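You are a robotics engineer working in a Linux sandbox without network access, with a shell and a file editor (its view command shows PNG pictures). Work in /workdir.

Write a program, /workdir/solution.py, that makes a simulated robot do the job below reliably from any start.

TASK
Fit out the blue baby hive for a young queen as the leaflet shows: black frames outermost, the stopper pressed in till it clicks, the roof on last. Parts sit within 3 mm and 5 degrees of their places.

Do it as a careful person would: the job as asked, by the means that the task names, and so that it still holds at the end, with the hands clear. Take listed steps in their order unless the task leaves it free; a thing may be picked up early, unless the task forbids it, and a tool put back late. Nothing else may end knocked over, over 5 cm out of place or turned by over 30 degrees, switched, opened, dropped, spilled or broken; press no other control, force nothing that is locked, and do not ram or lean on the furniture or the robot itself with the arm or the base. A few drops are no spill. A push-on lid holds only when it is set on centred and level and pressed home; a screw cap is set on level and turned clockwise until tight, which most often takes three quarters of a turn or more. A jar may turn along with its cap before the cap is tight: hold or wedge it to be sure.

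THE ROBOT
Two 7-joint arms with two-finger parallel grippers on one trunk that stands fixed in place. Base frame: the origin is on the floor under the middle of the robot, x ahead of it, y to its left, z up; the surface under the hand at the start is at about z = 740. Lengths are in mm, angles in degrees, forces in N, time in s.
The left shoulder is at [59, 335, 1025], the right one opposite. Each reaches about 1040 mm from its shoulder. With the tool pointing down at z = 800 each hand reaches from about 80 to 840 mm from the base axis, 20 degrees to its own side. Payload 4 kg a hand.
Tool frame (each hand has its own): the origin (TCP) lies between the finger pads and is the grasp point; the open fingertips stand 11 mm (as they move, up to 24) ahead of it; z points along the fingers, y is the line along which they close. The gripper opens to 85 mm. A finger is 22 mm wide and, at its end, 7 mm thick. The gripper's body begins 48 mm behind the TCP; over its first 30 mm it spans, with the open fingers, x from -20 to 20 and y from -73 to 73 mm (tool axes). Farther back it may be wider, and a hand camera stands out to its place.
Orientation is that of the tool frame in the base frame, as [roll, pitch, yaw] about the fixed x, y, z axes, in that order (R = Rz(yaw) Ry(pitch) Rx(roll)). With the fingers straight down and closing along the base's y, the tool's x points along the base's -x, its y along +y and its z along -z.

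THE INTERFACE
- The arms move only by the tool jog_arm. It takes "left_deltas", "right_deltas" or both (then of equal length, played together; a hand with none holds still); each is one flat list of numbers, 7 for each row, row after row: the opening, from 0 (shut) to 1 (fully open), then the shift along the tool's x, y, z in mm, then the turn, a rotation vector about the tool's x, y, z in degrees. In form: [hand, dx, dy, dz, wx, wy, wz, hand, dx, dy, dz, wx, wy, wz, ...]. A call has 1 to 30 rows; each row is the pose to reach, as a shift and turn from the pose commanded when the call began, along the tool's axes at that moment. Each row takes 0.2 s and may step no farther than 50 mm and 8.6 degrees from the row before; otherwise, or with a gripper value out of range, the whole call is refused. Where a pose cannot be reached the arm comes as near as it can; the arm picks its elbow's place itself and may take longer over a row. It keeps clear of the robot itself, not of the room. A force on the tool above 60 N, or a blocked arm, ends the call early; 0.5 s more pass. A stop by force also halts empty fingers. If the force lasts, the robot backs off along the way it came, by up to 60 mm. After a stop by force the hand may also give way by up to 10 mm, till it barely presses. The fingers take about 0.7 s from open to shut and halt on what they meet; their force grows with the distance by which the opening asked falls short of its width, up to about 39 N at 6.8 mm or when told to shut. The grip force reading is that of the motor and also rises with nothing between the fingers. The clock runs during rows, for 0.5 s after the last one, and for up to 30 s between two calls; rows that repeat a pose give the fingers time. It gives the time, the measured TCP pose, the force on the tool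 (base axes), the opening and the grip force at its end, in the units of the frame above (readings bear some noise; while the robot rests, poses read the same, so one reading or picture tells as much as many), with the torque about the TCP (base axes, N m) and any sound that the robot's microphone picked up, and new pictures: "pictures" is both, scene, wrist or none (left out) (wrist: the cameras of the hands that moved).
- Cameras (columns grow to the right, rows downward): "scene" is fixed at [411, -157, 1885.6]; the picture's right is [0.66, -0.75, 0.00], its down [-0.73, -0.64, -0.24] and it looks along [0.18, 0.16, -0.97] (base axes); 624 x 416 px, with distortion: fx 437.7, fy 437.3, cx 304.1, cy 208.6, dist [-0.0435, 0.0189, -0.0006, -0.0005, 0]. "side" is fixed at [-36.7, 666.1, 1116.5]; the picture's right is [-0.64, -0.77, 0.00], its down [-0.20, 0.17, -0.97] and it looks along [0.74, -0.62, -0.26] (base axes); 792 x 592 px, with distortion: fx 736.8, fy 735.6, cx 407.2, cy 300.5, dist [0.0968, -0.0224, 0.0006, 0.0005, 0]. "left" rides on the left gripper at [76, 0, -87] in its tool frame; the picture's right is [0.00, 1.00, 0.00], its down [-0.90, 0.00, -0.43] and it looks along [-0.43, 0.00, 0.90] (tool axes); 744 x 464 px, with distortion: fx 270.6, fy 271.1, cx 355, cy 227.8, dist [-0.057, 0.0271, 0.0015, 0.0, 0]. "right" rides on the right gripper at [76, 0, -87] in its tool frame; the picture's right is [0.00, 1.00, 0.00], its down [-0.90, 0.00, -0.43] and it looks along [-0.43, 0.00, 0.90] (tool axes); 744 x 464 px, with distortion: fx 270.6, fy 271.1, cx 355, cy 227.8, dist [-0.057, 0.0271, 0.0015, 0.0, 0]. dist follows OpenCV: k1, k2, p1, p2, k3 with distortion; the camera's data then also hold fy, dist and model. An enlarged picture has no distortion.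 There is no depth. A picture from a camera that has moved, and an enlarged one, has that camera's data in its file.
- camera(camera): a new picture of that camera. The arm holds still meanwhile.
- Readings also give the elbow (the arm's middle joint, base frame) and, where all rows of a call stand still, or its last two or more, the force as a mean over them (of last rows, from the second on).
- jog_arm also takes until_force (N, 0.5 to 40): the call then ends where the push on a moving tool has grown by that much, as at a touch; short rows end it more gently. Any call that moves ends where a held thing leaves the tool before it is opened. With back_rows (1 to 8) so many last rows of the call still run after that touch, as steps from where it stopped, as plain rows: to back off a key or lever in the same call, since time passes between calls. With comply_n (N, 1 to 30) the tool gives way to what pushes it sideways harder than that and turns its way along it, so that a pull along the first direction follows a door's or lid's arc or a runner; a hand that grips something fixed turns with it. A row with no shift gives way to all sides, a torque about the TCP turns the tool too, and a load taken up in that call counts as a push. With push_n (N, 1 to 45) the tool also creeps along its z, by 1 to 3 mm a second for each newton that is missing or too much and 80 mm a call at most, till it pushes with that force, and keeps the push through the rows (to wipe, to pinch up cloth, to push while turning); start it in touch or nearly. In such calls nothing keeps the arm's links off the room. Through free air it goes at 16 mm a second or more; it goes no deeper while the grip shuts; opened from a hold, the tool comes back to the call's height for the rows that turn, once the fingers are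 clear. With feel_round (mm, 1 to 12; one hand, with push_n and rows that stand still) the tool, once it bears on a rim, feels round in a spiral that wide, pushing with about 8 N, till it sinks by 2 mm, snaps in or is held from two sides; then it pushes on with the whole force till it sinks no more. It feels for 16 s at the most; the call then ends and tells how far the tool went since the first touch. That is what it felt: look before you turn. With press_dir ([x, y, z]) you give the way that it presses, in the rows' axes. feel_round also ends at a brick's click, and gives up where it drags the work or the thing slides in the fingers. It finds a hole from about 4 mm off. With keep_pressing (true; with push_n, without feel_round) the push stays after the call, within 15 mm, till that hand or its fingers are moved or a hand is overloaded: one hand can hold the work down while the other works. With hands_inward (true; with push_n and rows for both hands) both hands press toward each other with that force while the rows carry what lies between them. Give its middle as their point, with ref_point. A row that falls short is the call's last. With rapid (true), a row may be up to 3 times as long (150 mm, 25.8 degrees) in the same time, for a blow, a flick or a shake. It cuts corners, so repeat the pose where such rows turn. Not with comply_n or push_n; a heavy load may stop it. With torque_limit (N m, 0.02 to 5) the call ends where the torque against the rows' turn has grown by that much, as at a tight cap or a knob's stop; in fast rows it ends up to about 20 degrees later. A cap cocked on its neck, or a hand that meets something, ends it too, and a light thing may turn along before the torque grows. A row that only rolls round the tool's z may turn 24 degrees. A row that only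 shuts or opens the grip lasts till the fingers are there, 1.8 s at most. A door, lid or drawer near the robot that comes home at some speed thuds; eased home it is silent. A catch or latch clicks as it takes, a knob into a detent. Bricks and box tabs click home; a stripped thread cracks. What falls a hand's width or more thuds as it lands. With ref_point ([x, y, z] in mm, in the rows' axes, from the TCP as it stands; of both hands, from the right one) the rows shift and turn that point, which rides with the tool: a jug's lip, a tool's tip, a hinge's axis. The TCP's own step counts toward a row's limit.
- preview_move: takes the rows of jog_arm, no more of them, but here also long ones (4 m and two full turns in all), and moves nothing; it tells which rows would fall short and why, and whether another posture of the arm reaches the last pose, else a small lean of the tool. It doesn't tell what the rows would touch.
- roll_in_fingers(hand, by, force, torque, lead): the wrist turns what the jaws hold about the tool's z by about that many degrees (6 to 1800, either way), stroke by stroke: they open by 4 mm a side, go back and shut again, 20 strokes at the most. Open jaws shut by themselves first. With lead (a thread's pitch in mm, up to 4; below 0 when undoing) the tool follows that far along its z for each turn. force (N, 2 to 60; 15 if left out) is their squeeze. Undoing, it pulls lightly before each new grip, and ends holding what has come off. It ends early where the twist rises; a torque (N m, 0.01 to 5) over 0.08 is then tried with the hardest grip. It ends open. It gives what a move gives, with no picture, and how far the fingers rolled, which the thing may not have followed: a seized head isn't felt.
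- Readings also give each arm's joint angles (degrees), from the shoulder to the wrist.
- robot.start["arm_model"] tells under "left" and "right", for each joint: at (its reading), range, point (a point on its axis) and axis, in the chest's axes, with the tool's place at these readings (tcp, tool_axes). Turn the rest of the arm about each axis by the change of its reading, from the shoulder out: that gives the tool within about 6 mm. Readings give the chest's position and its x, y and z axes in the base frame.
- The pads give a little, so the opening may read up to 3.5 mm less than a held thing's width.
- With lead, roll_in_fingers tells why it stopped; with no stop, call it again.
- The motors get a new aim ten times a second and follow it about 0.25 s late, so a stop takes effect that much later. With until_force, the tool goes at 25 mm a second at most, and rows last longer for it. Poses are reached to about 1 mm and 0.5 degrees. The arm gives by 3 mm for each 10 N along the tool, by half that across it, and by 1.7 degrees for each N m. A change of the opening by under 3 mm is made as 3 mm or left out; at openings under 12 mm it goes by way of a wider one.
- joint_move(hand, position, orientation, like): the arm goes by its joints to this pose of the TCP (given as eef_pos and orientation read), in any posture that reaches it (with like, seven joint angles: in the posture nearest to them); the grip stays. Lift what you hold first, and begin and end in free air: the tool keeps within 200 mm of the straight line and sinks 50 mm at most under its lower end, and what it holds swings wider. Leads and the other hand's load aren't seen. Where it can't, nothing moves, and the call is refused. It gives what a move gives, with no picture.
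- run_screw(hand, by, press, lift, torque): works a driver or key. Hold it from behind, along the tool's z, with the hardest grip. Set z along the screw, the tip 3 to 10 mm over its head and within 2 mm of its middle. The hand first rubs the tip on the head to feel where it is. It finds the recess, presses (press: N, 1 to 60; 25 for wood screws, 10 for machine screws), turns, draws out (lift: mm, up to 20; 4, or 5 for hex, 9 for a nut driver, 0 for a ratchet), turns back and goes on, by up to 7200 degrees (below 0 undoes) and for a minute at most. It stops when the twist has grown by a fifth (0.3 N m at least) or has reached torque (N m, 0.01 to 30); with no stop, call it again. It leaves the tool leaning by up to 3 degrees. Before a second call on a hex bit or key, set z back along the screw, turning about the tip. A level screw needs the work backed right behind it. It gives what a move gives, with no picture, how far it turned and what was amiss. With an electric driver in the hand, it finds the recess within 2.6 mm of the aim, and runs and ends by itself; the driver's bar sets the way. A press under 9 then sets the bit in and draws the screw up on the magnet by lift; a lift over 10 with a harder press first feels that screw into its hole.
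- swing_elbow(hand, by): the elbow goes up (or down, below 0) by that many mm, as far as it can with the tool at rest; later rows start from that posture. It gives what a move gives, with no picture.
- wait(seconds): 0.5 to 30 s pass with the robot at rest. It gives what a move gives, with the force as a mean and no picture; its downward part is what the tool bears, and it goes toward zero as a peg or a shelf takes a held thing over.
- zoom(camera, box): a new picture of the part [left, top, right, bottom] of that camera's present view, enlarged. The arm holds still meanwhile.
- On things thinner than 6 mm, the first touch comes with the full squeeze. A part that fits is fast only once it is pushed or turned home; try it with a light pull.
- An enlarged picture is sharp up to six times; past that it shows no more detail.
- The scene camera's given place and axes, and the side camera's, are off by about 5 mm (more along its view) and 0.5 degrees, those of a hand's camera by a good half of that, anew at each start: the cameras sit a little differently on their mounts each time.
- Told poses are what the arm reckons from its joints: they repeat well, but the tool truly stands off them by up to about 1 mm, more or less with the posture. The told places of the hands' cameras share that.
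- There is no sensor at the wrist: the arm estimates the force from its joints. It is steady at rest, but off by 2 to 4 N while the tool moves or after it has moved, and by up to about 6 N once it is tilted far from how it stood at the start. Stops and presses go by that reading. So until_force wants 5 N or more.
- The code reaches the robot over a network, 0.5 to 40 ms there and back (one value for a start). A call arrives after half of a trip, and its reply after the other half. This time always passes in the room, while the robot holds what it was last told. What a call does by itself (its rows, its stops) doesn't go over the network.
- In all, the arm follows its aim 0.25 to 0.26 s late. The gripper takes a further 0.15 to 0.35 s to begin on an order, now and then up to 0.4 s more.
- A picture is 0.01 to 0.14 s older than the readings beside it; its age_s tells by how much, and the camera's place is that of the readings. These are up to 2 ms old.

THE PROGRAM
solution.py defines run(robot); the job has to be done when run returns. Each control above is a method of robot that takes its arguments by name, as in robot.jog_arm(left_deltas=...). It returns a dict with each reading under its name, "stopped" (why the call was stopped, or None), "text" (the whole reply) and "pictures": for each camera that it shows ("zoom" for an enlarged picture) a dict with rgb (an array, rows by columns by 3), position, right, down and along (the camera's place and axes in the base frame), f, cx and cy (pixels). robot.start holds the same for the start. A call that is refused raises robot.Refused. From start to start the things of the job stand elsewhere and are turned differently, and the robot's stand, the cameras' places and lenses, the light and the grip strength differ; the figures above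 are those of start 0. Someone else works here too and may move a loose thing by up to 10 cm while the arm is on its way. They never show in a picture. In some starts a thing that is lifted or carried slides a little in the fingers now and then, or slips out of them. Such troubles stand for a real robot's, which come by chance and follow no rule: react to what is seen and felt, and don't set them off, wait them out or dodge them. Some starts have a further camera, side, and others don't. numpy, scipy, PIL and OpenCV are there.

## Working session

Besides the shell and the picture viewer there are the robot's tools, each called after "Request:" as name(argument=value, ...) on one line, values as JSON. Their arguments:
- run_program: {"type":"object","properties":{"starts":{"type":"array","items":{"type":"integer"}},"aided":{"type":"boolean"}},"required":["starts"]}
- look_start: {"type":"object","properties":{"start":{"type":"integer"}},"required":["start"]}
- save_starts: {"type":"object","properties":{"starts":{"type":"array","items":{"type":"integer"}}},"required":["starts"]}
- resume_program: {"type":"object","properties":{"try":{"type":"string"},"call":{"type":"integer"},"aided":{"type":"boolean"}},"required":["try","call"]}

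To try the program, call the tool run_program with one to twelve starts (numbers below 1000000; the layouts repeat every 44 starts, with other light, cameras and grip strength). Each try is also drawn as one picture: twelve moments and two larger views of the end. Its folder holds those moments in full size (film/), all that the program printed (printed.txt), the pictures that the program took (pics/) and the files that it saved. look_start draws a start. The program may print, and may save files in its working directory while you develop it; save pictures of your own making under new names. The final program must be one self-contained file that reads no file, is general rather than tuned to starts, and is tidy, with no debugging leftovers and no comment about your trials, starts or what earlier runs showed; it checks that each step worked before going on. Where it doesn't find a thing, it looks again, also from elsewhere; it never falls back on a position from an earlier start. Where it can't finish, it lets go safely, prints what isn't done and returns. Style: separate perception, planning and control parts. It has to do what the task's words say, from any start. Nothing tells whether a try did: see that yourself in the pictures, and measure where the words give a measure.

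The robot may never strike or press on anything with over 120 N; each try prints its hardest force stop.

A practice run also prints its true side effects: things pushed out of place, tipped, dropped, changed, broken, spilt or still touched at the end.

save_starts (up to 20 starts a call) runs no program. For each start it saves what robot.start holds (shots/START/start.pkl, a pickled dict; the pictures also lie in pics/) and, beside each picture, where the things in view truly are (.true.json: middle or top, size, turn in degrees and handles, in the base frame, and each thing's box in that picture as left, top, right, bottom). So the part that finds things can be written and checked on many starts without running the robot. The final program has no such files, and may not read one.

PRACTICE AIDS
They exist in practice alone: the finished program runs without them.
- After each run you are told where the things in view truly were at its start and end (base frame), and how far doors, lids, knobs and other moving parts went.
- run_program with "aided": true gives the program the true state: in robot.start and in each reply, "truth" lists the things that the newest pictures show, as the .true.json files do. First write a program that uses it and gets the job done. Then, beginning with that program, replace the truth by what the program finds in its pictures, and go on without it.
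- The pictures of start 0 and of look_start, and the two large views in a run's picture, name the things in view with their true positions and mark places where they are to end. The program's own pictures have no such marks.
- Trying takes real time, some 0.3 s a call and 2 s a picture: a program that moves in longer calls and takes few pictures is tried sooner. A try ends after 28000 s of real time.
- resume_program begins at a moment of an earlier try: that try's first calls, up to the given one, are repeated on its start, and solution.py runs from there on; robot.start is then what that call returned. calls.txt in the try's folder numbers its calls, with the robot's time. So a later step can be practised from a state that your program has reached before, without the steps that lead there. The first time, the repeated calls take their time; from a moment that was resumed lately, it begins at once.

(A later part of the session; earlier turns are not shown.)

```bash
cd /workdir; python3 dev/err.py '043_*'; cat dev/err.py; ls runs/043_start214; cat runs/043_start214/printed.txt | cut -c1-220 | grep -n '^!' | head -80
```

```text
start135 14 parts; worst fondant 1.9 [0.9 1.6 0.5] | inner 1.5 [-1.2  0.9  0.2] | feed 1.3 [-0.7  1.   0.5] | angle max 1.5 tilt 1
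start146 14 parts; worst comb 1.5 [-1.2 -0.8 -0.3] | foundation 1.5 [-1.5 -0.1 -0.3] | comb 1.3 [-1.3 -0.2 -0.3] | angle max 0.1 tilt 1
start154 14 parts; worst entrance 1.5 [-0.6 -1.4  0. ] | fondant 1.5 [-1.  -0.9  0.5] | foundation 1.4 [-1.  -0.9 -0.3] | angle max 0.5 tilt 2
start161 14 parts; worst fondant 1.8 [1.6 0.6 0.5] | inner 1.4 [0.4 1.4 0.2] | vent 1.4 [ 1.2 -0.6  0. ] | angle max 2.1 tilt 1
start203 14 parts; worst feed 1.7 [-0.5 -1.5  0.5] | entrance 1.1 [-0.6 -1.   0. ] | inner 1.1 [-1.1 -0.1  0.2] | angle max 0.8 tilt 1
start206 14 parts; worst fondant 2.0 [0.8 1.8 0.5] | feed 1.4 [-1.3 -0.4  0.5] | entrance 1.4 [-1.2  0.7  0. ] | angle max 3.4 tilt 1
start209 14 parts; worst fondant 1.8 [-1.   1.4  0.5] | feeder 1.2 [-1.1  0.5  0. ] | entrance 1.2 [-1.  -0.6  0. ] | angle max 1.0 tilt 2
start214 14 parts; worst hive 1.9 [ 0.  -1.9  0. ] | feeder 1.3 [ 1.3 -0.2  0. ] | inner 1.1 [0.3 1.  0.2] | angle max 0.4 tilt 2
queen excluder     [-0.1  0.2  0. ] [0.3 0.6 0. ] max 1.2
feeder             [0. 0. 0.] [0.8 0.3 0. ] max 1.3
fondant block      [-0.   0.6  0.5] [0.6 0.7 0. ] max 2.0
entrance slide     [-0.8 -0.3  0. ] [0.3 0.6 0. ] max 1.5
vent slide         [ 0.2 -0.8  0. ] [0.5 0.3 0. ] max 1.4
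foundation frame   [-0.4  0.1 -0.3] [0.7 0.5 0. ] max 1.5
comb frame         [-0.3  0.  -0.3] [0.5 0.4 0. ] max 1.5
inner cover        [-0.4  0.5  0.2] [0.6 0.6 0. ] max 1.5
hive roof          [0.3 0.3 0. ] [0.6 1.  0. ] max 1.9
feed hole stopper  [-0.5 -0.1  0.5] [0.5 0.8 0. ] max 1.7
"""err.py run... : errors of the parts in the hive frame from the last truths (aided runs); or - to parse pasted lines"""
import sys,re,glob,pickle,numpy as np
PL={'queen excluder':[(74.2,0,58)],'feeder':[(99.5,0,58)],'fondant block':[(99.5,22,49.5),(99.5,-22,49.5)],'entrance slide':[(-59,-76.4,39)],'vent slide':[(59,-76.4,39)],
 'foundation frame':[(-95,0,64.3),(49,0,64.3)],'comb frame':[(-59,0,64.3),(-23,0,64.3),(13,0,64.3)],'inner cover':[(0,0,117.8)],'hive roof':[(0,0,132)],'feed hole stopper':[(94,0,116.5)]}
def report(tag,T):
    h=[t for t in T if t[0]=='baby hive'][0]; best=None
    for dy in np.arange(-.5,.51,.1):
        a=np.radians(h[2]+dy); R=np.array([[np.cos(a),np.sin(a),0],[-np.sin(a),np.cos(a),0],[0,0,1]]); out=[]
        for n,c,yaw,*tilt in T:
            if n in PL:
                p=R@(np.array(c)-(h[1][0],h[1][1],740))+(0,-11,0); e=min((p-q for q in PL[n]),key=np.linalg.norm)
                per=360 if n in('entrance slide','vent slide','inner cover') else 180
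                out.append((n,e,0 if 'stopper' in n else (yaw-h[2]-dy+per/2)%per-per/2,tilt[0] if tilt else 0))
        s=sum(o[1]@o[1] for o in out)
        if best is None or s<best[0]: best=(s,out)
    out=best[1]; w=sorted(out,key=lambda o:-np.linalg.norm(o[1]))
    print(tag,len(out),'parts; worst',' | '.join('%s %.1f %s'%(o[0].split()[0],np.linalg.norm(o[1]),o[1].round(1)) for o in w[:3]),'| angle max %.1f tilt %s'%(max(abs(o[2]) for o in out),max(o[3] for o in out)))
    return out
if sys.argv[1]=='-':
    for line in sys.stdin:
        if 'middle' in line: report(line[:6],[(m[1].strip(),eval(m[2]),float(m[3])) for m in re.finditer(r'([a-z ]+) middle (\[.*?\]), turned (-?[\d.]+)',line)])
else:
  allo=[]
  for pat in sys.argv[1:]:
    for d in sorted(glob.glob('/workdir/runs/'+pat)):
        last={}
        with open(d+'/views.pkl','rb') as f:
            while True:
                try: r=pickle.load(f)
                except EOFError: break
                for n in {t['name'] for t in r['truth'] or []}:
                    L=[t for t in r['truth'] if t['name']==n]
                    if len(L)>=len(PL.get(n,[0])): last[n]=L
        allo+=report(d[-8:],[(t['name'],t['centre'],t['yaw'],t['tilt']) for L in last.values() for t in L])
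  for n in PL:
    e=np.array([o[1] for o in allo if o[0]==n]); print(n.ljust(18),e.mean(0).round(1),e.std(0).round(1),'max %.1f'%np.linalg.norm(e,axis=1).max())
calls.txt
film
film.png
hunts.pkl
log.txt
pics
plans.pkl
printed.txt
solution.py
state_100.txt
state_145.txt
state_171.txt
state_219.txt
state_494.txt
state_587.txt
state_62.txt
state_624.txt
state_654.txt
state_684.txt
state_714.txt
state_744.txt
state_774.txt
state_811.txt
state_848.txt
state_866.txt
state_927.txt
state_971.txt
views.pkl
2:! located c244 v67 fondant block [645. 106. 750.] lean 90 err 1.5 tilt 90
3:! plan R any w35.0 ax1 cost 13.1 skew0 open43
4:! meet c278 v72 w21.0 ax0
5:! c488 the fondant block does not go into its place
6:! located c523 v188 fondant block [614. 113. 777.] lean 179 err 1.5 tilt 0
7:! inspect True fondant block [-1.88  1.66  0.1   0.26  0.63  0.65]
8:! feeder [-0.3  0.6] [-2.6  2.2] slide
9:! feeder [ 1.7 -0.7] [0.2 0.5] False
10:! c865 the inner cover slipped out of the fingers
11:! located c895 v300 inner cover [ 599. -329.  759.] lean 0 err 2.2 tilt 0
12:! inspect True roof [ 1.83 -2.77  0.22 -0.48  0.16 -0.04]
13:! plan L any w18.0 ax1 cost 12.7 skew0 open32
14:! meet c1098 v377 w18.0 ax1
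15:! inspect True roof [ 0.14 -3.23  0.02 -0.7   0.08 -0.14]
16:! plan L any w18.0 ax1 cost 12.7 skew0 open32
17:! meet c1170 v399 w18.0 ax1
18:! inspect True roof [ 0.01 -2.97  0.24 -0.28 -0.33 -0.03]
```

```bash
cd /workdir; sed -n 95,285p src/j_job.py
```

```text
        """Finds a lost part however it lies: round where it was last seen, then farther off."""
        scene = self.scene
        self.strays.add(part)
        for x, y, _ in SEARCH_PLACES if scene.palettes[part.shape] else ():
            last = scene.last_seen[part]
            spot = np.r_[last.middle()[:2] + (x, y), TABLE_Z + 50]
            arm = self.usual_arm(part)
            arm = arm.partner if (spot[1] - scene.hive.middle()[1]) * arm.side < -90 else arm
            self.put_to_work(arm.chain)
            self.park(arm.partner)
            arm.set_opening(FULL_OPENING)
            views = self.views_round(arm, spot, 150)
            for base in (scene.hive, scene.board):
                if base.pose is not None:
                    scene.track(views, base, NUDGED, SHOVED)
            places = [step.target() for step in self.steps if step.part is part and step.base.pose is not None]
            low, high = spot + [(-200, -200, -50), (200, 200, 150)]
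            likely = scene.hunt(views, part, low, high, [scene.landing(last), *places])
            if not likely or likely[0][1].edges < 0.4:
                continue
            middle, half = likely[0][0].middle(), part.shape.radius
            views = self.views_round(arm, middle, half)
            likely = scene.hunt(views, part, middle - half, middle + half,
                                [trial.pose for trial, _ in likely[:3]] + places)
            if likely and likely[0][1].proves:
                part.pose = likely[0][0].pose
                return
        raise Trouble(f"the {part.name} was not found")

    def find_table_edge(self, y):
        """Measures the table's front edge beside a place."""
        arm = self.put_to_work((self.left if y > -100 else self.right).chain)
        front = min(thing.box()[:, 0].min() for thing in self.scene.known())
        self.park(arm.partner)
        arm.set_opening(FULL_OPENING)
        for aside in (0, 100, -100):
            spot = front, y + aside
            if self.scene.find_table_edge(self.overview(arm, spot), spot):
                return
        raise Trouble("the table's edge was not found")

    def calibrate(self, arm):
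        """Finds how the hand's camera sits on its mount, from several views of the hive."""
        hive = self.scene.hive
        for _ in range(ATTEMPTS):
            sightings = []
            for heading, elevation, distance in ((-55, 40, 300), (-20, 12, 230), (15, 45, 280), (-10, 25, 340)):
                arm.travel(arm.viewpoint(hive.points((0, 0, 90)), distance, arm.side * heading, elevation))
                view = arm.look(hive.box(8))
                if not self.scene.confirm([view], hive, ROUGHLY):
                    self.find_hive(arm, hive.middle(), ROUGHLY)
                    break
                sightings.append((view.told, inv(view.pose) @ hive.pose))
            else:
                arm.mount = mount_error(sightings, hive)
                return
        raise Trouble("the hive could not be measured")

    def take_stock(self, arm, spot, places=SEARCH_PLACES):
        """Finds all the parts that this hand has yet to fit."""
        scene = self.scene
        loose = [step.part for step in self.open_steps() if self.usual_arm(step.part) is arm]
        parts = [part for part in scene.inner_parts + scene.top_parts if part in loose]
        things = [scene.board] * (arm is self.left) + parts
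        for thing in things:
            scene.lose(thing)
        for thing in self.find(arm, things, spot, places=places):
            if thing in parts:
                self.locate(thing)
        for part in parts:
            if part.symmetry < 360:
                part.face(yaw_of(scene.hive.pose))
        fondants = [fondant for fondant in scene.fondants if fondant in parts]
        nearest_first = sorted((fondant.pose for fondant in fondants), key=lambda found: found[0, 3])
        for fondant, found in zip(fondants, nearest_first):
            fondant.pose = found

    def survey(self):
        hive = self.scene.hive
        for arm in (self.left, self.right):
            arm.set_opening(FULL_OPENING)
            arm.swing(arm.home)
        self.find_hive(self.right, (700, 0), ROUGHLY)
        self.calibrate(self.right)
        self.take_stock(self.right, (680, hive.middle()[1] - 350))
        self.park(self.right)
        self.calibrate(self.left)
        self.take_stock(self.left, (670, hive.middle()[1] + 320))
        self.hive_origin = hive.pose

    def sight(self, arm, thing, tool):
        """Measures a thing from round a grasp, a fallen one from all sides; tells if it is still there."""
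        arm.set_opening(FULL_OPENING)
        if lean_of(thing.pose) < 8 and (thing.pose @ tool)[2, 0] > 0:
            views = []
            for aside in (80.0 * arm.side, 0.0):
                arm.travel(arm.raised(shift(z=40) @ thing.pose @ tool) @ shift(y=aside))
                views.append(arm.look(thing.box(20)))
                if not self.scene.confirm(views, thing):
                    break
            else:
                return True
        return thing in self.strays and self.scene.confirm_fallen(
            self.views_round(arm, thing.middle(), thing.shape.radius), thing)

    # ---------------------------------------------------------------- keeping the hive within reach

    def find_hive_again(self, arm):
        hive = self.scene.hive
        self.park(arm.partner)
        self.find_hive(arm, hive.middle())
        self.hive_origin = hive.pose

    def slide_hive(self, plan):
        """Slides the open hive by its end walls till it stands about as planned; tells if it moved."""
        scene, hive, start = self.scene, self.scene.hive, self.scene.hive.pose
        for _ in range(0 if scene.cover in scene.seats else ATTEMPTS):
            goal = plan()
            grips = {arm: wall_grip(scene, arm.chain, arm.side, goal) for arm in (self.left, self.right)}
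            travels = {arm: gap(goal @ grip.tool, hive.pose @ grip.tool)[0]
                       for arm, grip in grips.items() if grip and not arm.load}
            arm = max(travels, key=travels.get, default=None)
            if travels.get(arm, 0) < (12 if near_origin(hive, self.hive_origin) else 6):
                break
            self.park(arm.partner)
            if not self.sight(arm, hive, grips[arm].tool):
                self.find_hive_again(arm)
                continue
            arm.slide(hive, grips[arm], goal)
            arm.set_opening(FULL_OPENING)
            if not scene.confirm([arm.look()], hive, SHOVED):
                self.find_hive(arm, hive.middle())
        return gap(start, hive.pose)[0] > 10

    def draw_hive_near(self):
        """Brings the hive to where, close to its origin, all places are within easiest reach."""
        steps = self.open_steps()
        chains = [self.usual_arm(step.part).chain for step in steps]
        self.slide_hive(lambda: plan_hive_pose(self.scene, steps, chains, self.hive_origin))

    def look_together(self, arm, own, points):
        """Adds the idle hand's view to a hand's own views and measures the hive in them."""
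        watcher = arm.partner
        watching = watcher.look(points)
        watching.pose = watcher.bias @ watching.pose
        change = self.scene.register(own, watching)
        if change is None:
            raise HiveMoved("the hive is not where it was")
        watcher.bias, watching.pose = change @ watcher.bias, change @ watching.pose
        return own + [watching]

    def post(self, arm):
        """Brings the idle hand to where it sees the hive from the side."""
        hive, watcher = self.scene.hive, arm.partner
        heading = yaw_of(hive.pose) + 90 - watcher.side * 63
        target = watcher.viewpoint(hive.points((-20 * watcher.side, 0, 120)), 360, heading, 58)
        distance, angle = gap(watcher.aim, target)
        if distance > 25 or angle > 8:
            watcher.set_opening(FULL_OPENING)
            watcher.travel(target)
            if not arm.load:
                arm.travel(arm.viewpoint(hive.points((0, 0, RIM_Z)), 220, yaw_of(hive.pose) + 90, 15))
                self.look_together(arm, [arm.look(hive.box(10))], hive.box(25))

    def at_hive(self, step, action=None):
        """Posts the idle hand and does an action at the hive; starts anew if the hive has been moved."""
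        arm = self.worker
        for _ in range(ATTEMPTS):
            try:
                self.post(arm)
                return action and action(step)
            except HiveMoved:
                arm.rise()
                self.find_hive_again(arm.partner)
                self.draw_hive_near()
        raise Trouble("the hive could not be kept in sight")

    # ---------------------------------------------------------------- picking up

    def pick(self, fetching):
        """Takes up a part with the hand and by the grip that suit the way it lies; tells if it did.

        A part that has fallen into its place stays there if no hand can get at it.
        """
        part, misses = fetching.part, 0
        for _ in range(2 * ATTEMPTS):
            pick = fetching.pick(Surroundings.within(self.scene, part))
            if pick is None and fetching.step.within(NEARLY):
                return False
            if part in self.strays and (pick is None or misses > 1):
                if not self.work_loose(fetching) and pick is None:
```

```bash
cd /workdir; cat runs/043_start214/printed.txt | cut -c1-200; cat dev/trace.py; wc -l runs/043_start214/log.txt; grep -n -i 'roof' runs/043_start214/log.txt | cut -c1-220 | tail -70
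```

```text
ed c219
! located c244 v67 fondant block [645. 106. 750.] lean 90 err 1.5 tilt 90
! plan R any w35.0 ax1 cost 13.1 skew0 open43
! meet c278 v72 w21.0 ax0
! c488 the fondant block does not go into its place
! located c523 v188 fondant block [614. 113. 777.] lean 179 err 1.5 tilt 0
! inspect True fondant block [-1.88  1.66  0.1   0.26  0.63  0.65]
! feeder [-0.3  0.6] [-2.6  2.2] slide
! feeder [ 1.7 -0.7] [0.2 0.5] False
! c865 the inner cover slipped out of the fingers
! located c895 v300 inner cover [ 599. -329.  759.] lean 0 err 2.2 tilt 0
! inspect True roof [ 1.83 -2.77  0.22 -0.48  0.16 -0.04]
! plan L any w18.0 ax1 cost 12.7 skew0 open32
! meet c1098 v377 w18.0 ax1
! inspect True roof [ 0.14 -3.23  0.02 -0.7   0.08 -0.14]
! plan L any w18.0 ax1 cost 12.7 skew0 open32
! meet c1170 v399 w18.0 ax1
! inspect True roof [ 0.01 -2.97  0.24 -0.28 -0.33 -0.03]
Done: the hive is fitted out.

def E_(e): return '%.2f/%.2f/%d' % (e.edges, e.colour, e.length)
def wrapm(cls, name, after=None, before=None):
    f = getattr(cls, name)
    def g(s, *a, **k):
        if before: before(s, *a, **k)
        r = f(s, *a, **k)
        if after: after(r, s, *a, **k)
        return r
    setattr(cls, name, g)
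def rel(step): return to_twist(inv(step.target()) @ step.part.pose)
def a_confirm(r, s, views, thing, *a): mark(views); log('confirm', thing.name, r, P(thing.pose), E_(evidence(views[-1:], thing, s.known())))
def a_search(r, s, views, thing, *a): mark(views); log('search', thing.name, r and P(thing.pose), r and E_(evidence(views, thing, s.known())))
def a_track(r, s, views, thing, *a, **k):
    mark(views); log('track', thing.name, r, [E_(evidence([v], thing, s.known())) for v in views], P(thing.pose) if thing is s.hive else '')
wrapm(Scene, 'confirm', a_confirm); wrapm(Scene, 'search', a_search); wrapm(Scene, 'track', a_track)
wrapm(Job, 'sense', lambda r, s, step, *a: log('  sense', step.part.name, rel(step), 'bias', to_twist(inv(s.scene.hive.pose) @ s.worker.partner.bias @ s.scene.hive.pose), 'hold', P(inv(s.worker.hold))))
def relm(step):
    if step.part.pose is None: return None
    m = shift(*step.part.shape.centre); return to_twist(inv(step.target() @ m) @ step.part.pose @ m)
wrapm(Job, 'inspect', lambda r, s, step: (mark([v for _, v in DEV['views'][-3:]]), log('inspect', step.part.name, r, relm(step)), (r and step.within((2.3, 4))) or print('! inspect', r, step.part.name, relm(step))))
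wrapm(Job, 'lower', before=lambda s, step, drop: log('lower', step.part.name, drop))
wrapm(Job, 'press_home', lambda r, s, step: log('pressed', r))
wrapm(Job, 'take_stock', before=lambda s, arm, *a: s.hive_origin is not None and print('! stock again c%d' % DEV['calls'], arm.hand))
wrapm(Job, 'find_hive_again', before=lambda s, arm: print('! hive again c%d' % DEV['calls'], arm.hand))
_trouble = Trouble.__init__
def _note_trouble(s, *a): _trouble(s, *a); print('! c%d' % DEV['calls'], *a)
Trouble.__init__ = _note_trouble
def truth_log(s):
    for t in DEV.get('last_truth') or []: print('   T', t['name'], t['centre'], t['yaw'], t['tilt'])
wrapm(Job, 'calibrate', lambda r, s, arm: log('mount', arm.hand, to_twist(arm.mount), P(s.scene.hive.pose)))
def save_state(s, step=None):
    sc = s.scene; allt = [sc.hive, sc.board, *sc.inner_parts, *sc.top_parts]
    st = dict(poses=[None if t.pose is None else t.pose.tolist() for t in allt], seats=[(allt.index(p), allt.index(b), r.tolist()) for p, (b, r) in sc.seats.items()], done=[s.steps.index(x) for x in s.done], origin=s.hive_origin.tolist(), seen=[(allt.index(t), p.pose.tolist()) for t, p in sc.last_seen.items()], pal={shape_name(k): {str(c): np.concatenate(b)[::2].tolist() for c, b in v.items()} for k, v in sc.palettes.items()}, arms=[(a.mount.tolist(), a.aim.tolist(), a.opening, a.camera.tolist(), a.bias.tolist()) for a in (s.left, s.right)], start={k: v for k, v in DEV['start'].items() if k in ('arm_model',)}, lens={h: {k: (np.asarray(v).tolist()) for k, v in DEV['start']['pictures'][h].items() if k != 'rgb'} for h in ('left', 'right')})
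    open('state_%d.txt' % DEV['calls'], 'w').write(repr(st))
wrapm(Job, 'fit_part', before=lambda s, step: (log('======', step.part.name), save_state(s)))
wrapm(Job, '__init__', lambda r, s, robot: DEV.update(job=s, start=robot.start))
_plan = plan_hive_pose
def plan_hive_pose(scene, *a):
    r = _plan(scene, *a); log('hive plan', P(scene.hive.pose), '->', P(r)); return r
def a_hunt(r, s, views, part, *a):
    for t, e in r[:4]: log('  hunt', part.name, P(t.pose), t.middle(), E_(e))
    if r:
        old = part.pose; part.pose = r[0][0].pose; mark(views); part.pose = old
def b_hunt(s, views, part, low, high, hints=()):
    with open('hunts.pkl', 'ab') as f: pickle.dump(dict(views=[v.n for v in views], name=part.name, shape=shape_name(part.shape), low=low, high=high, hints=list(hints), others=[(t.name, shape_name(t.shape), t.pose.copy()) for t in s.others(part)], pal={str(c): np.concatenate(b) for c, b in s.palettes[part.shape].items()}, truth=[t for t in DEV.get('last_truth') or []]), f)
wrapm(Scene, 'hunt', a_hunt, b_hunt)
def a_locate(r, s, part):
    names = {'black frame': 'foundation frame', 'stopper': 'feed hole stopper', 'roof': 'hive roof'}
    T = [t for c, t in DEV['truth'].get(names.get(part.name, part.name), []) if c >= DEV['calls'] - 8]
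    t = min(T, key=lambda t: np.linalg.norm(t['centre'] - part.middle())) if T else None
    print('! located c%d v%d' % (DEV['calls'], DEV['n']), part.name, part.middle().round(), 'lean %.0f' % lean_of(part.pose), t and ('err %.1f tilt %s' % (np.linalg.norm(t['centre'] - part.middle()), t['tilt'])))
wrapm(Job, 'locate', a_locate, lambda s, part: s.hive_origin is not None and save_state(s))
def G_(s, p): return p and '%s %s w%.1f ax%d cost %.1f skew%d open%.0f' % ('L' if p.chain is DEV['job'].left.chain else 'R', 'own' if p.grip in s.step.grips else 'any', p.grip.width, abs(p.grip.tool[:3, 1]).argmax(), p.grip.cost, p.skew, p.opening)
def a_pick(r, s, around):
    if DEV.get('whatif') or s.step not in DEV['job'].steps: return log('bare plan', bool(r))
    height = around.height
    log('plan', s.part.name, G_(s, r), r and P(r.tool(s.part.pose)), r and (r.entry[:3, 3], r.exit[:3, 3]), 'cpu %.1f' % (time.process_time() - DEV['t1']))
    if not r or r.skew or r.grip not in s.step.grips or r.chain is not s.chains[0]:
        print('! plan', G_(s, r))
        with open('plans.pkl', 'ab') as f: pickle.dump(dict(call=DEV['calls'], n=DEV['n'], step=DEV['job'].steps.index(s.step), things=snapshot(), part=s.part.pose, target=s.step.base.pose, height=height, failed=s.failed, table=DEV['job'].scene.table.pose), f)
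wrapm(Fetching, 'pick', a_pick, lambda *a: DEV.update(t1=time.process_time()))
wrapm(Job, 'meet', lambda r, s, pick: log('meet', r, 'hold moved', to_twist(inv(s.worker.grip.tool) @ inv(s.worker.hold))), lambda s, pick: print('! meet c%d v%d' % (DEV['calls'], DEV['n']), 'w%.1f ax%d' % (pick.grip.width, abs(pick.grip.tool[:3, 1]).argmax())))
wrapm(Scene, 'find_table_edge', lambda r, s, views, spot: log('table', r, P(s.table.pose), E_(evidence(views, s.table, s.known()))))
wrapm(Scene, 'confirm_fallen', lambda r, s, views, part: (mark(views), log('confirm_fallen', part.name, r, P(part.pose))))
wrapm(Job, 'take_up', lambda r, s, arm, part, pick: r or print('! take_up failed c%d' % DEV['calls']))
_plan_drag = plan_drag
def plan_drag(f, scene):
    t = time.process_time(); c, r = _plan_drag(f, scene); print('! drag c%d' % DEV['calls'], '%.0f' % c, r and ('L' if r.chain is DEV['job'].left.chain else 'R', P(r.tool), r.way.round()), '%.0fs' % (time.process_time() - t)); return c, r
_plan_room = plan_room
def plan_room(f, scene):
    t = time.process_time(); c, r = _plan_room(f, scene); print('! room %.0f' % c, r is not None and (r - scene.hive.pose)[:2, 3].round(), '%.0fs' % (time.process_time() - t)); return c, r
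_cost_after = cost_after
def cost_after(*a):
    DEV['whatif'] = True; r = _cost_after(*a); DEV['whatif'] = False; return r
_run = run
def run(robot): dev_run(robot, _run)
wrapm(Arm, 'move', lambda r, s, *t, **k: s.load and log('   res', s.load.name, r, (s.pose @ s.hold - t[-1] @ s.hold)[:3, 3], Rotation.from_matrix(s.pose[:3, :3] @ t[-1][:3, :3].T).as_rotvec(degrees=True)))
_pfp = plan_feeder_pose
def plan_feeder_pose(step, blocks):
    r = _pfp(step, blocks)
    m = [(apply(inv(step.target() @ p), t.middle()) - t.shape.centre)[:2].round(1) for t, p in [(step.part, np.eye(4))] + [(e.part, e.place) for e in blocks]]
    print('!' if r is not None or DEV.get('slid') else 'c%d' % DEV['calls'], 'feeder', *m, r is not None and 'slide'); DEV['slid'] = r is not None; return r
1856 runs/043_start214/log.txt
1671:c1098 v377 track roof True ['0.86/0.99/908'] 
1674:c1099 v377    res roof True [-0.42  1.21  0.25] [ 0.04  0.22 -0.16]
1676:c1100 v377    res roof True [-0.42  1.11  0.25] [ 0.04  0.22 -0.16]
1681:c1104 v377    res roof True [-0.77  0.52 -0.23] [-0.1   0.1  -0.17]
1683:c1107 v379 track roof True ['0.71/1.00/1636', '0.72/1.00/964'] 
1692:c1114 v379    res roof True [ 0.3  -0.22 -0.59] [-0.02  0.19  0.05]
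1700:c1121 v379    res roof True [ 0.83 -0.54  0.3 ] [-0.03  0.11 -0.12]
1702:c1122 v379    res roof False [-5.71 -0.09  4.42] [-0.03  0.11 -0.22]
1704:c1124 v381 track roof True ['0.56/0.91/796', '0.61/1.00/2000'] 
1705:c1124 v381   sense roof [-0.89 -4.95 43.    0.12 -0.18 -0.48] bias [ 1.5   2.39  0.11  0.15  0.14 -0.2 ] hold [14.9 -0.7 61.1 | -179.6 -60.2 179.8]
1707:c1125 v381    res roof False [-3.64 -0.21  3.27] [-0.25 -0.29 -0.54]
1709:c1127 v383 track roof True ['0.59/0.92/792', '0.62/0.99/2004'] 
1710:c1127 v383   sense roof [-0.17 -3.9  40.23  0.25 -0.53 -0.61] bias [ 1.5   2.39  0.11  0.15  0.14 -0.2 ] hold [15.1 -0.4 60.9 | -179.7 -60.4 180.0]
1712:c1128 v383    res roof False [-3.43  0.42  1.31] [-0.17 -0.57 -0.54]
1714:c1130 v385 track roof True ['0.60/0.91/792', '0.67/0.99/1992'] 
1715:c1130 v385   sense roof [-0.81 -3.29 38.61  0.38 -0.13 -0.5 ] bias [ 1.5   2.39  0.11  0.15  0.14 -0.2 ] hold [15.1 -0.7 60.7 | -180.0 -60.3 -179.8]
1717:c1131 v385    res roof False [-3.45  0.27  0.68] [-0.19 -0.4  -0.5 ]
1719:c1132 v385    res roof True [-2.34 -0.68 -0.64] [ 0.07 -0.02 -0.6 ]
1721:c1134 v387 track roof True ['0.64/0.92/756', '0.61/0.99/1956'] 
1722:c1134 v387   sense roof [ 0.39 -2.2  17.12 -0.04  0.04 -0.56] bias [ 1.5   2.39  0.11  0.15  0.14 -0.2 ] hold [15.4 -0.9 60.8 | 179.9 -60.4 -179.7]
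1724:c1135 v387    res roof True [-2.14 -0.51 -0.68] [ 0.03  0.05 -0.56]
1726:c1137 v389 track roof True ['0.63/0.91/760', '0.65/0.98/1956'] 
1727:c1137 v389   sense roof [ 0.29 -1.97 17.5   0.05 -0.1  -0.61] bias [ 1.5   2.4   0.11  0.15  0.14 -0.2 ] hold [15.6 -0.9 60.7 | -179.9 -60.5 -179.8]
1729:c1138 v389    res roof True [-1.93 -0.49 -0.51] [-0.09 -0.06 -0.61]
1731:c1140 v391 track roof True ['0.62/0.91/772', '0.67/0.99/1968'] 
1732:c1140 v391   sense roof [ 0.33 -2.04 17.2   0.01  0.19 -0.62] bias [ 1.5   2.39  0.1   0.15  0.14 -0.2 ] hold [15.3 -0.8 61.1 | -179.9 -60.3 -179.8]
1734:c1141 v391    res roof True [-1.92 -0.33  0.7 ] [ 0.2  -0.05 -0.71]
1736:c1143 v393 track roof True ['0.62/0.92/800', '0.69/0.99/1956'] 
1737:c1143 v393   sense roof [ 0.21 -1.76 18.31  0.04  0.26 -0.75] bias [ 1.5   2.39  0.1   0.15  0.14 -0.2 ] hold [15.1 -1.1 61.5 | -180.0 -60.2 -179.7]
1739:c1144 v393    res roof True [-1.73 -0.38  0.1 ] [ 0.26 -0.02 -0.75]
1740:c1144 v393 lower roof 0.0
1742:c1145 v393    res roof True [-2.13 -0.17  1.3 ] [ 0.25  0.08 -0.57]
1751:c1155 v396 inspect roof True [ 0.14 -3.23  0.02 -0.7   0.08 -0.14]
1752:! inspect True roof [ 0.14 -3.23  0.02 -0.7   0.08 -0.14]
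1753:c1155 v396 plan roof L any w18.0 ax1 cost 12.7 skew0 open32 [762.7 6.7 908.4 | 179.3 -45.0 -83.9] (array([ 0., -0., -0.]), array([ 0., -0., -0.])) cpu 1.1
1760:c1161 v397 confirm roof True [766.4 -36.5 842.2 | -0.5 -0.0 -84.4] 0.45/1.00/1336
1763:c1164 v398 confirm roof True [766.4 -36.5 842.2 | -0.5 -0.0 -84.4] 0.49/0.99/928
1768:c1168 v398    res roof True [-0.7  -0.21 -0.27] [-0.17  0.06  0.02]
1770:c1169 v398    res roof True [-0.71 -0.2   0.31] [-0.07  0.07  0.02]
1771:c1170 v399 track roof True ['0.87/0.99/920'] 
1774:c1171 v399    res roof True [-0.38  0.29 -0.29] [0.17 0.06 0.03]
1776:c1172 v399    res roof True [-0.28 -0.01 -0.29] [0.17 0.06 0.03]
1781:c1176 v399    res roof True [ 0.32  0.09 -0.09] [0.17 0.06 0.03]
1783:c1179 v401 track roof True ['0.71/0.99/1640', '0.68/1.00/964'] 
1792:c1186 v401    res roof True [ 0.15 -0.27 -0.6 ] [-0.23  0.35  0.03]
1800:c1193 v401    res roof True [-0.19 -0.49  0.7 ] [-0.18 -0.02 -0.11]
1802:c1194 v401    res roof False [-5.11 -0.53  3.4 ] [-0.17 -0.07 -0.29]
1804:c1196 v403 track roof True ['0.61/0.93/792', '0.64/0.99/1996'] 
1805:c1196 v403   sense roof [ 0.32 -4.27 41.43  0.27 -0.1  -0.61] bias [ 1.5   2.39  0.11  0.15  0.14 -0.2 ] hold [14.6 -0.7 61.4 | -179.7 -59.8 180.0]
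1807:c1197 v403    res roof False [-4.31 -0.57  2.02] [-0.08 -0.23 -0.52]
1809:c1199 v405 track roof True ['0.63/0.92/792', '0.63/0.99/2008'] 
1810:c1199 v405   sense roof [-0.16 -4.58 38.7   0.14 -0.12 -0.51] bias [ 1.5   2.39  0.11  0.15  0.14 -0.2 ] hold [14.9 -0.6 61.6 | -180.0 -59.8 -179.8]
1812:c1200 v405    res roof False [-2.93  0.25  0.88] [ 0.23 -0.46 -0.52]
1814:c1201 v405    res roof True [-2.2   0.66 -0.35] [-0.3  -0.22 -0.6 ]
1816:c1203 v407 track roof True ['0.62/0.92/792', '0.65/0.99/1996'] 
1817:c1203 v407   sense roof [-0.51 -2.04 18.09  0.2  -0.2  -0.56] bias [ 1.5   2.4   0.11  0.15  0.14 -0.2 ] hold [14.4 -0.7 61.3 | -179.9 -59.7 -179.8]
1819:c1204 v407    res roof True [-2.29 -0.29 -0.39] [-0.08 -0.2  -0.56]
1821:c1206 v409 track roof True ['0.60/0.92/796', '0.63/0.99/1996'] 
1822:c1206 v409   sense roof [-0.14 -2.41 17.53  0.2  -0.27 -0.65] bias [ 1.5   2.4   0.11  0.15  0.14 -0.2 ] hold [14.7 -0.7 61.3 | 180.0 -59.8 -179.7]
1824:c1207 v409    res roof True [-2.41 -0.1  -0.28] [-0.25 -0.22 -0.65]
1826:c1209 v411 track roof True ['0.58/0.92/780', '0.66/0.99/1980'] 
1827:c1209 v411   sense roof [-0.05 -2.3  17.4   0.3  -0.17 -0.66] bias [ 1.5   2.4   0.11  0.15  0.14 -0.2 ] hold [14.7 -0.8 61.5 | -179.9 -59.8 -179.7]
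1829:c1210 v411    res roof True [-2.3  -0.18 -0.6 ] [-0.14 -0.32 -0.66]
1831:c1212 v413 track roof True ['0.61/0.92/760', '0.68/0.99/1956'] 
1832:c1212 v413   sense roof [-0.08 -2.27 17.67  0.22 -0.23 -0.57] bias [ 1.5   2.4   0.11  0.15  0.14 -0.2 ] hold [14.8 -0.9 61.4 | 180.0 -59.8 -179.7]
1834:c1213 v413    res roof True [-2.27 -0.15 -0.33] [-0.2  -0.24 -0.57]
1835:c1213 v413 lower roof 0.0
1837:c1214 v413    res roof False [-2.55  0.46  1.67] [ 0.18 -0.1  -0.49]
1848:c1226 v416 inspect roof True [ 0.01 -2.97  0.24 -0.28 -0.33 -0.03]
1849:! inspect True roof [ 0.01 -2.97  0.24 -0.28 -0.33 -0.03]
```

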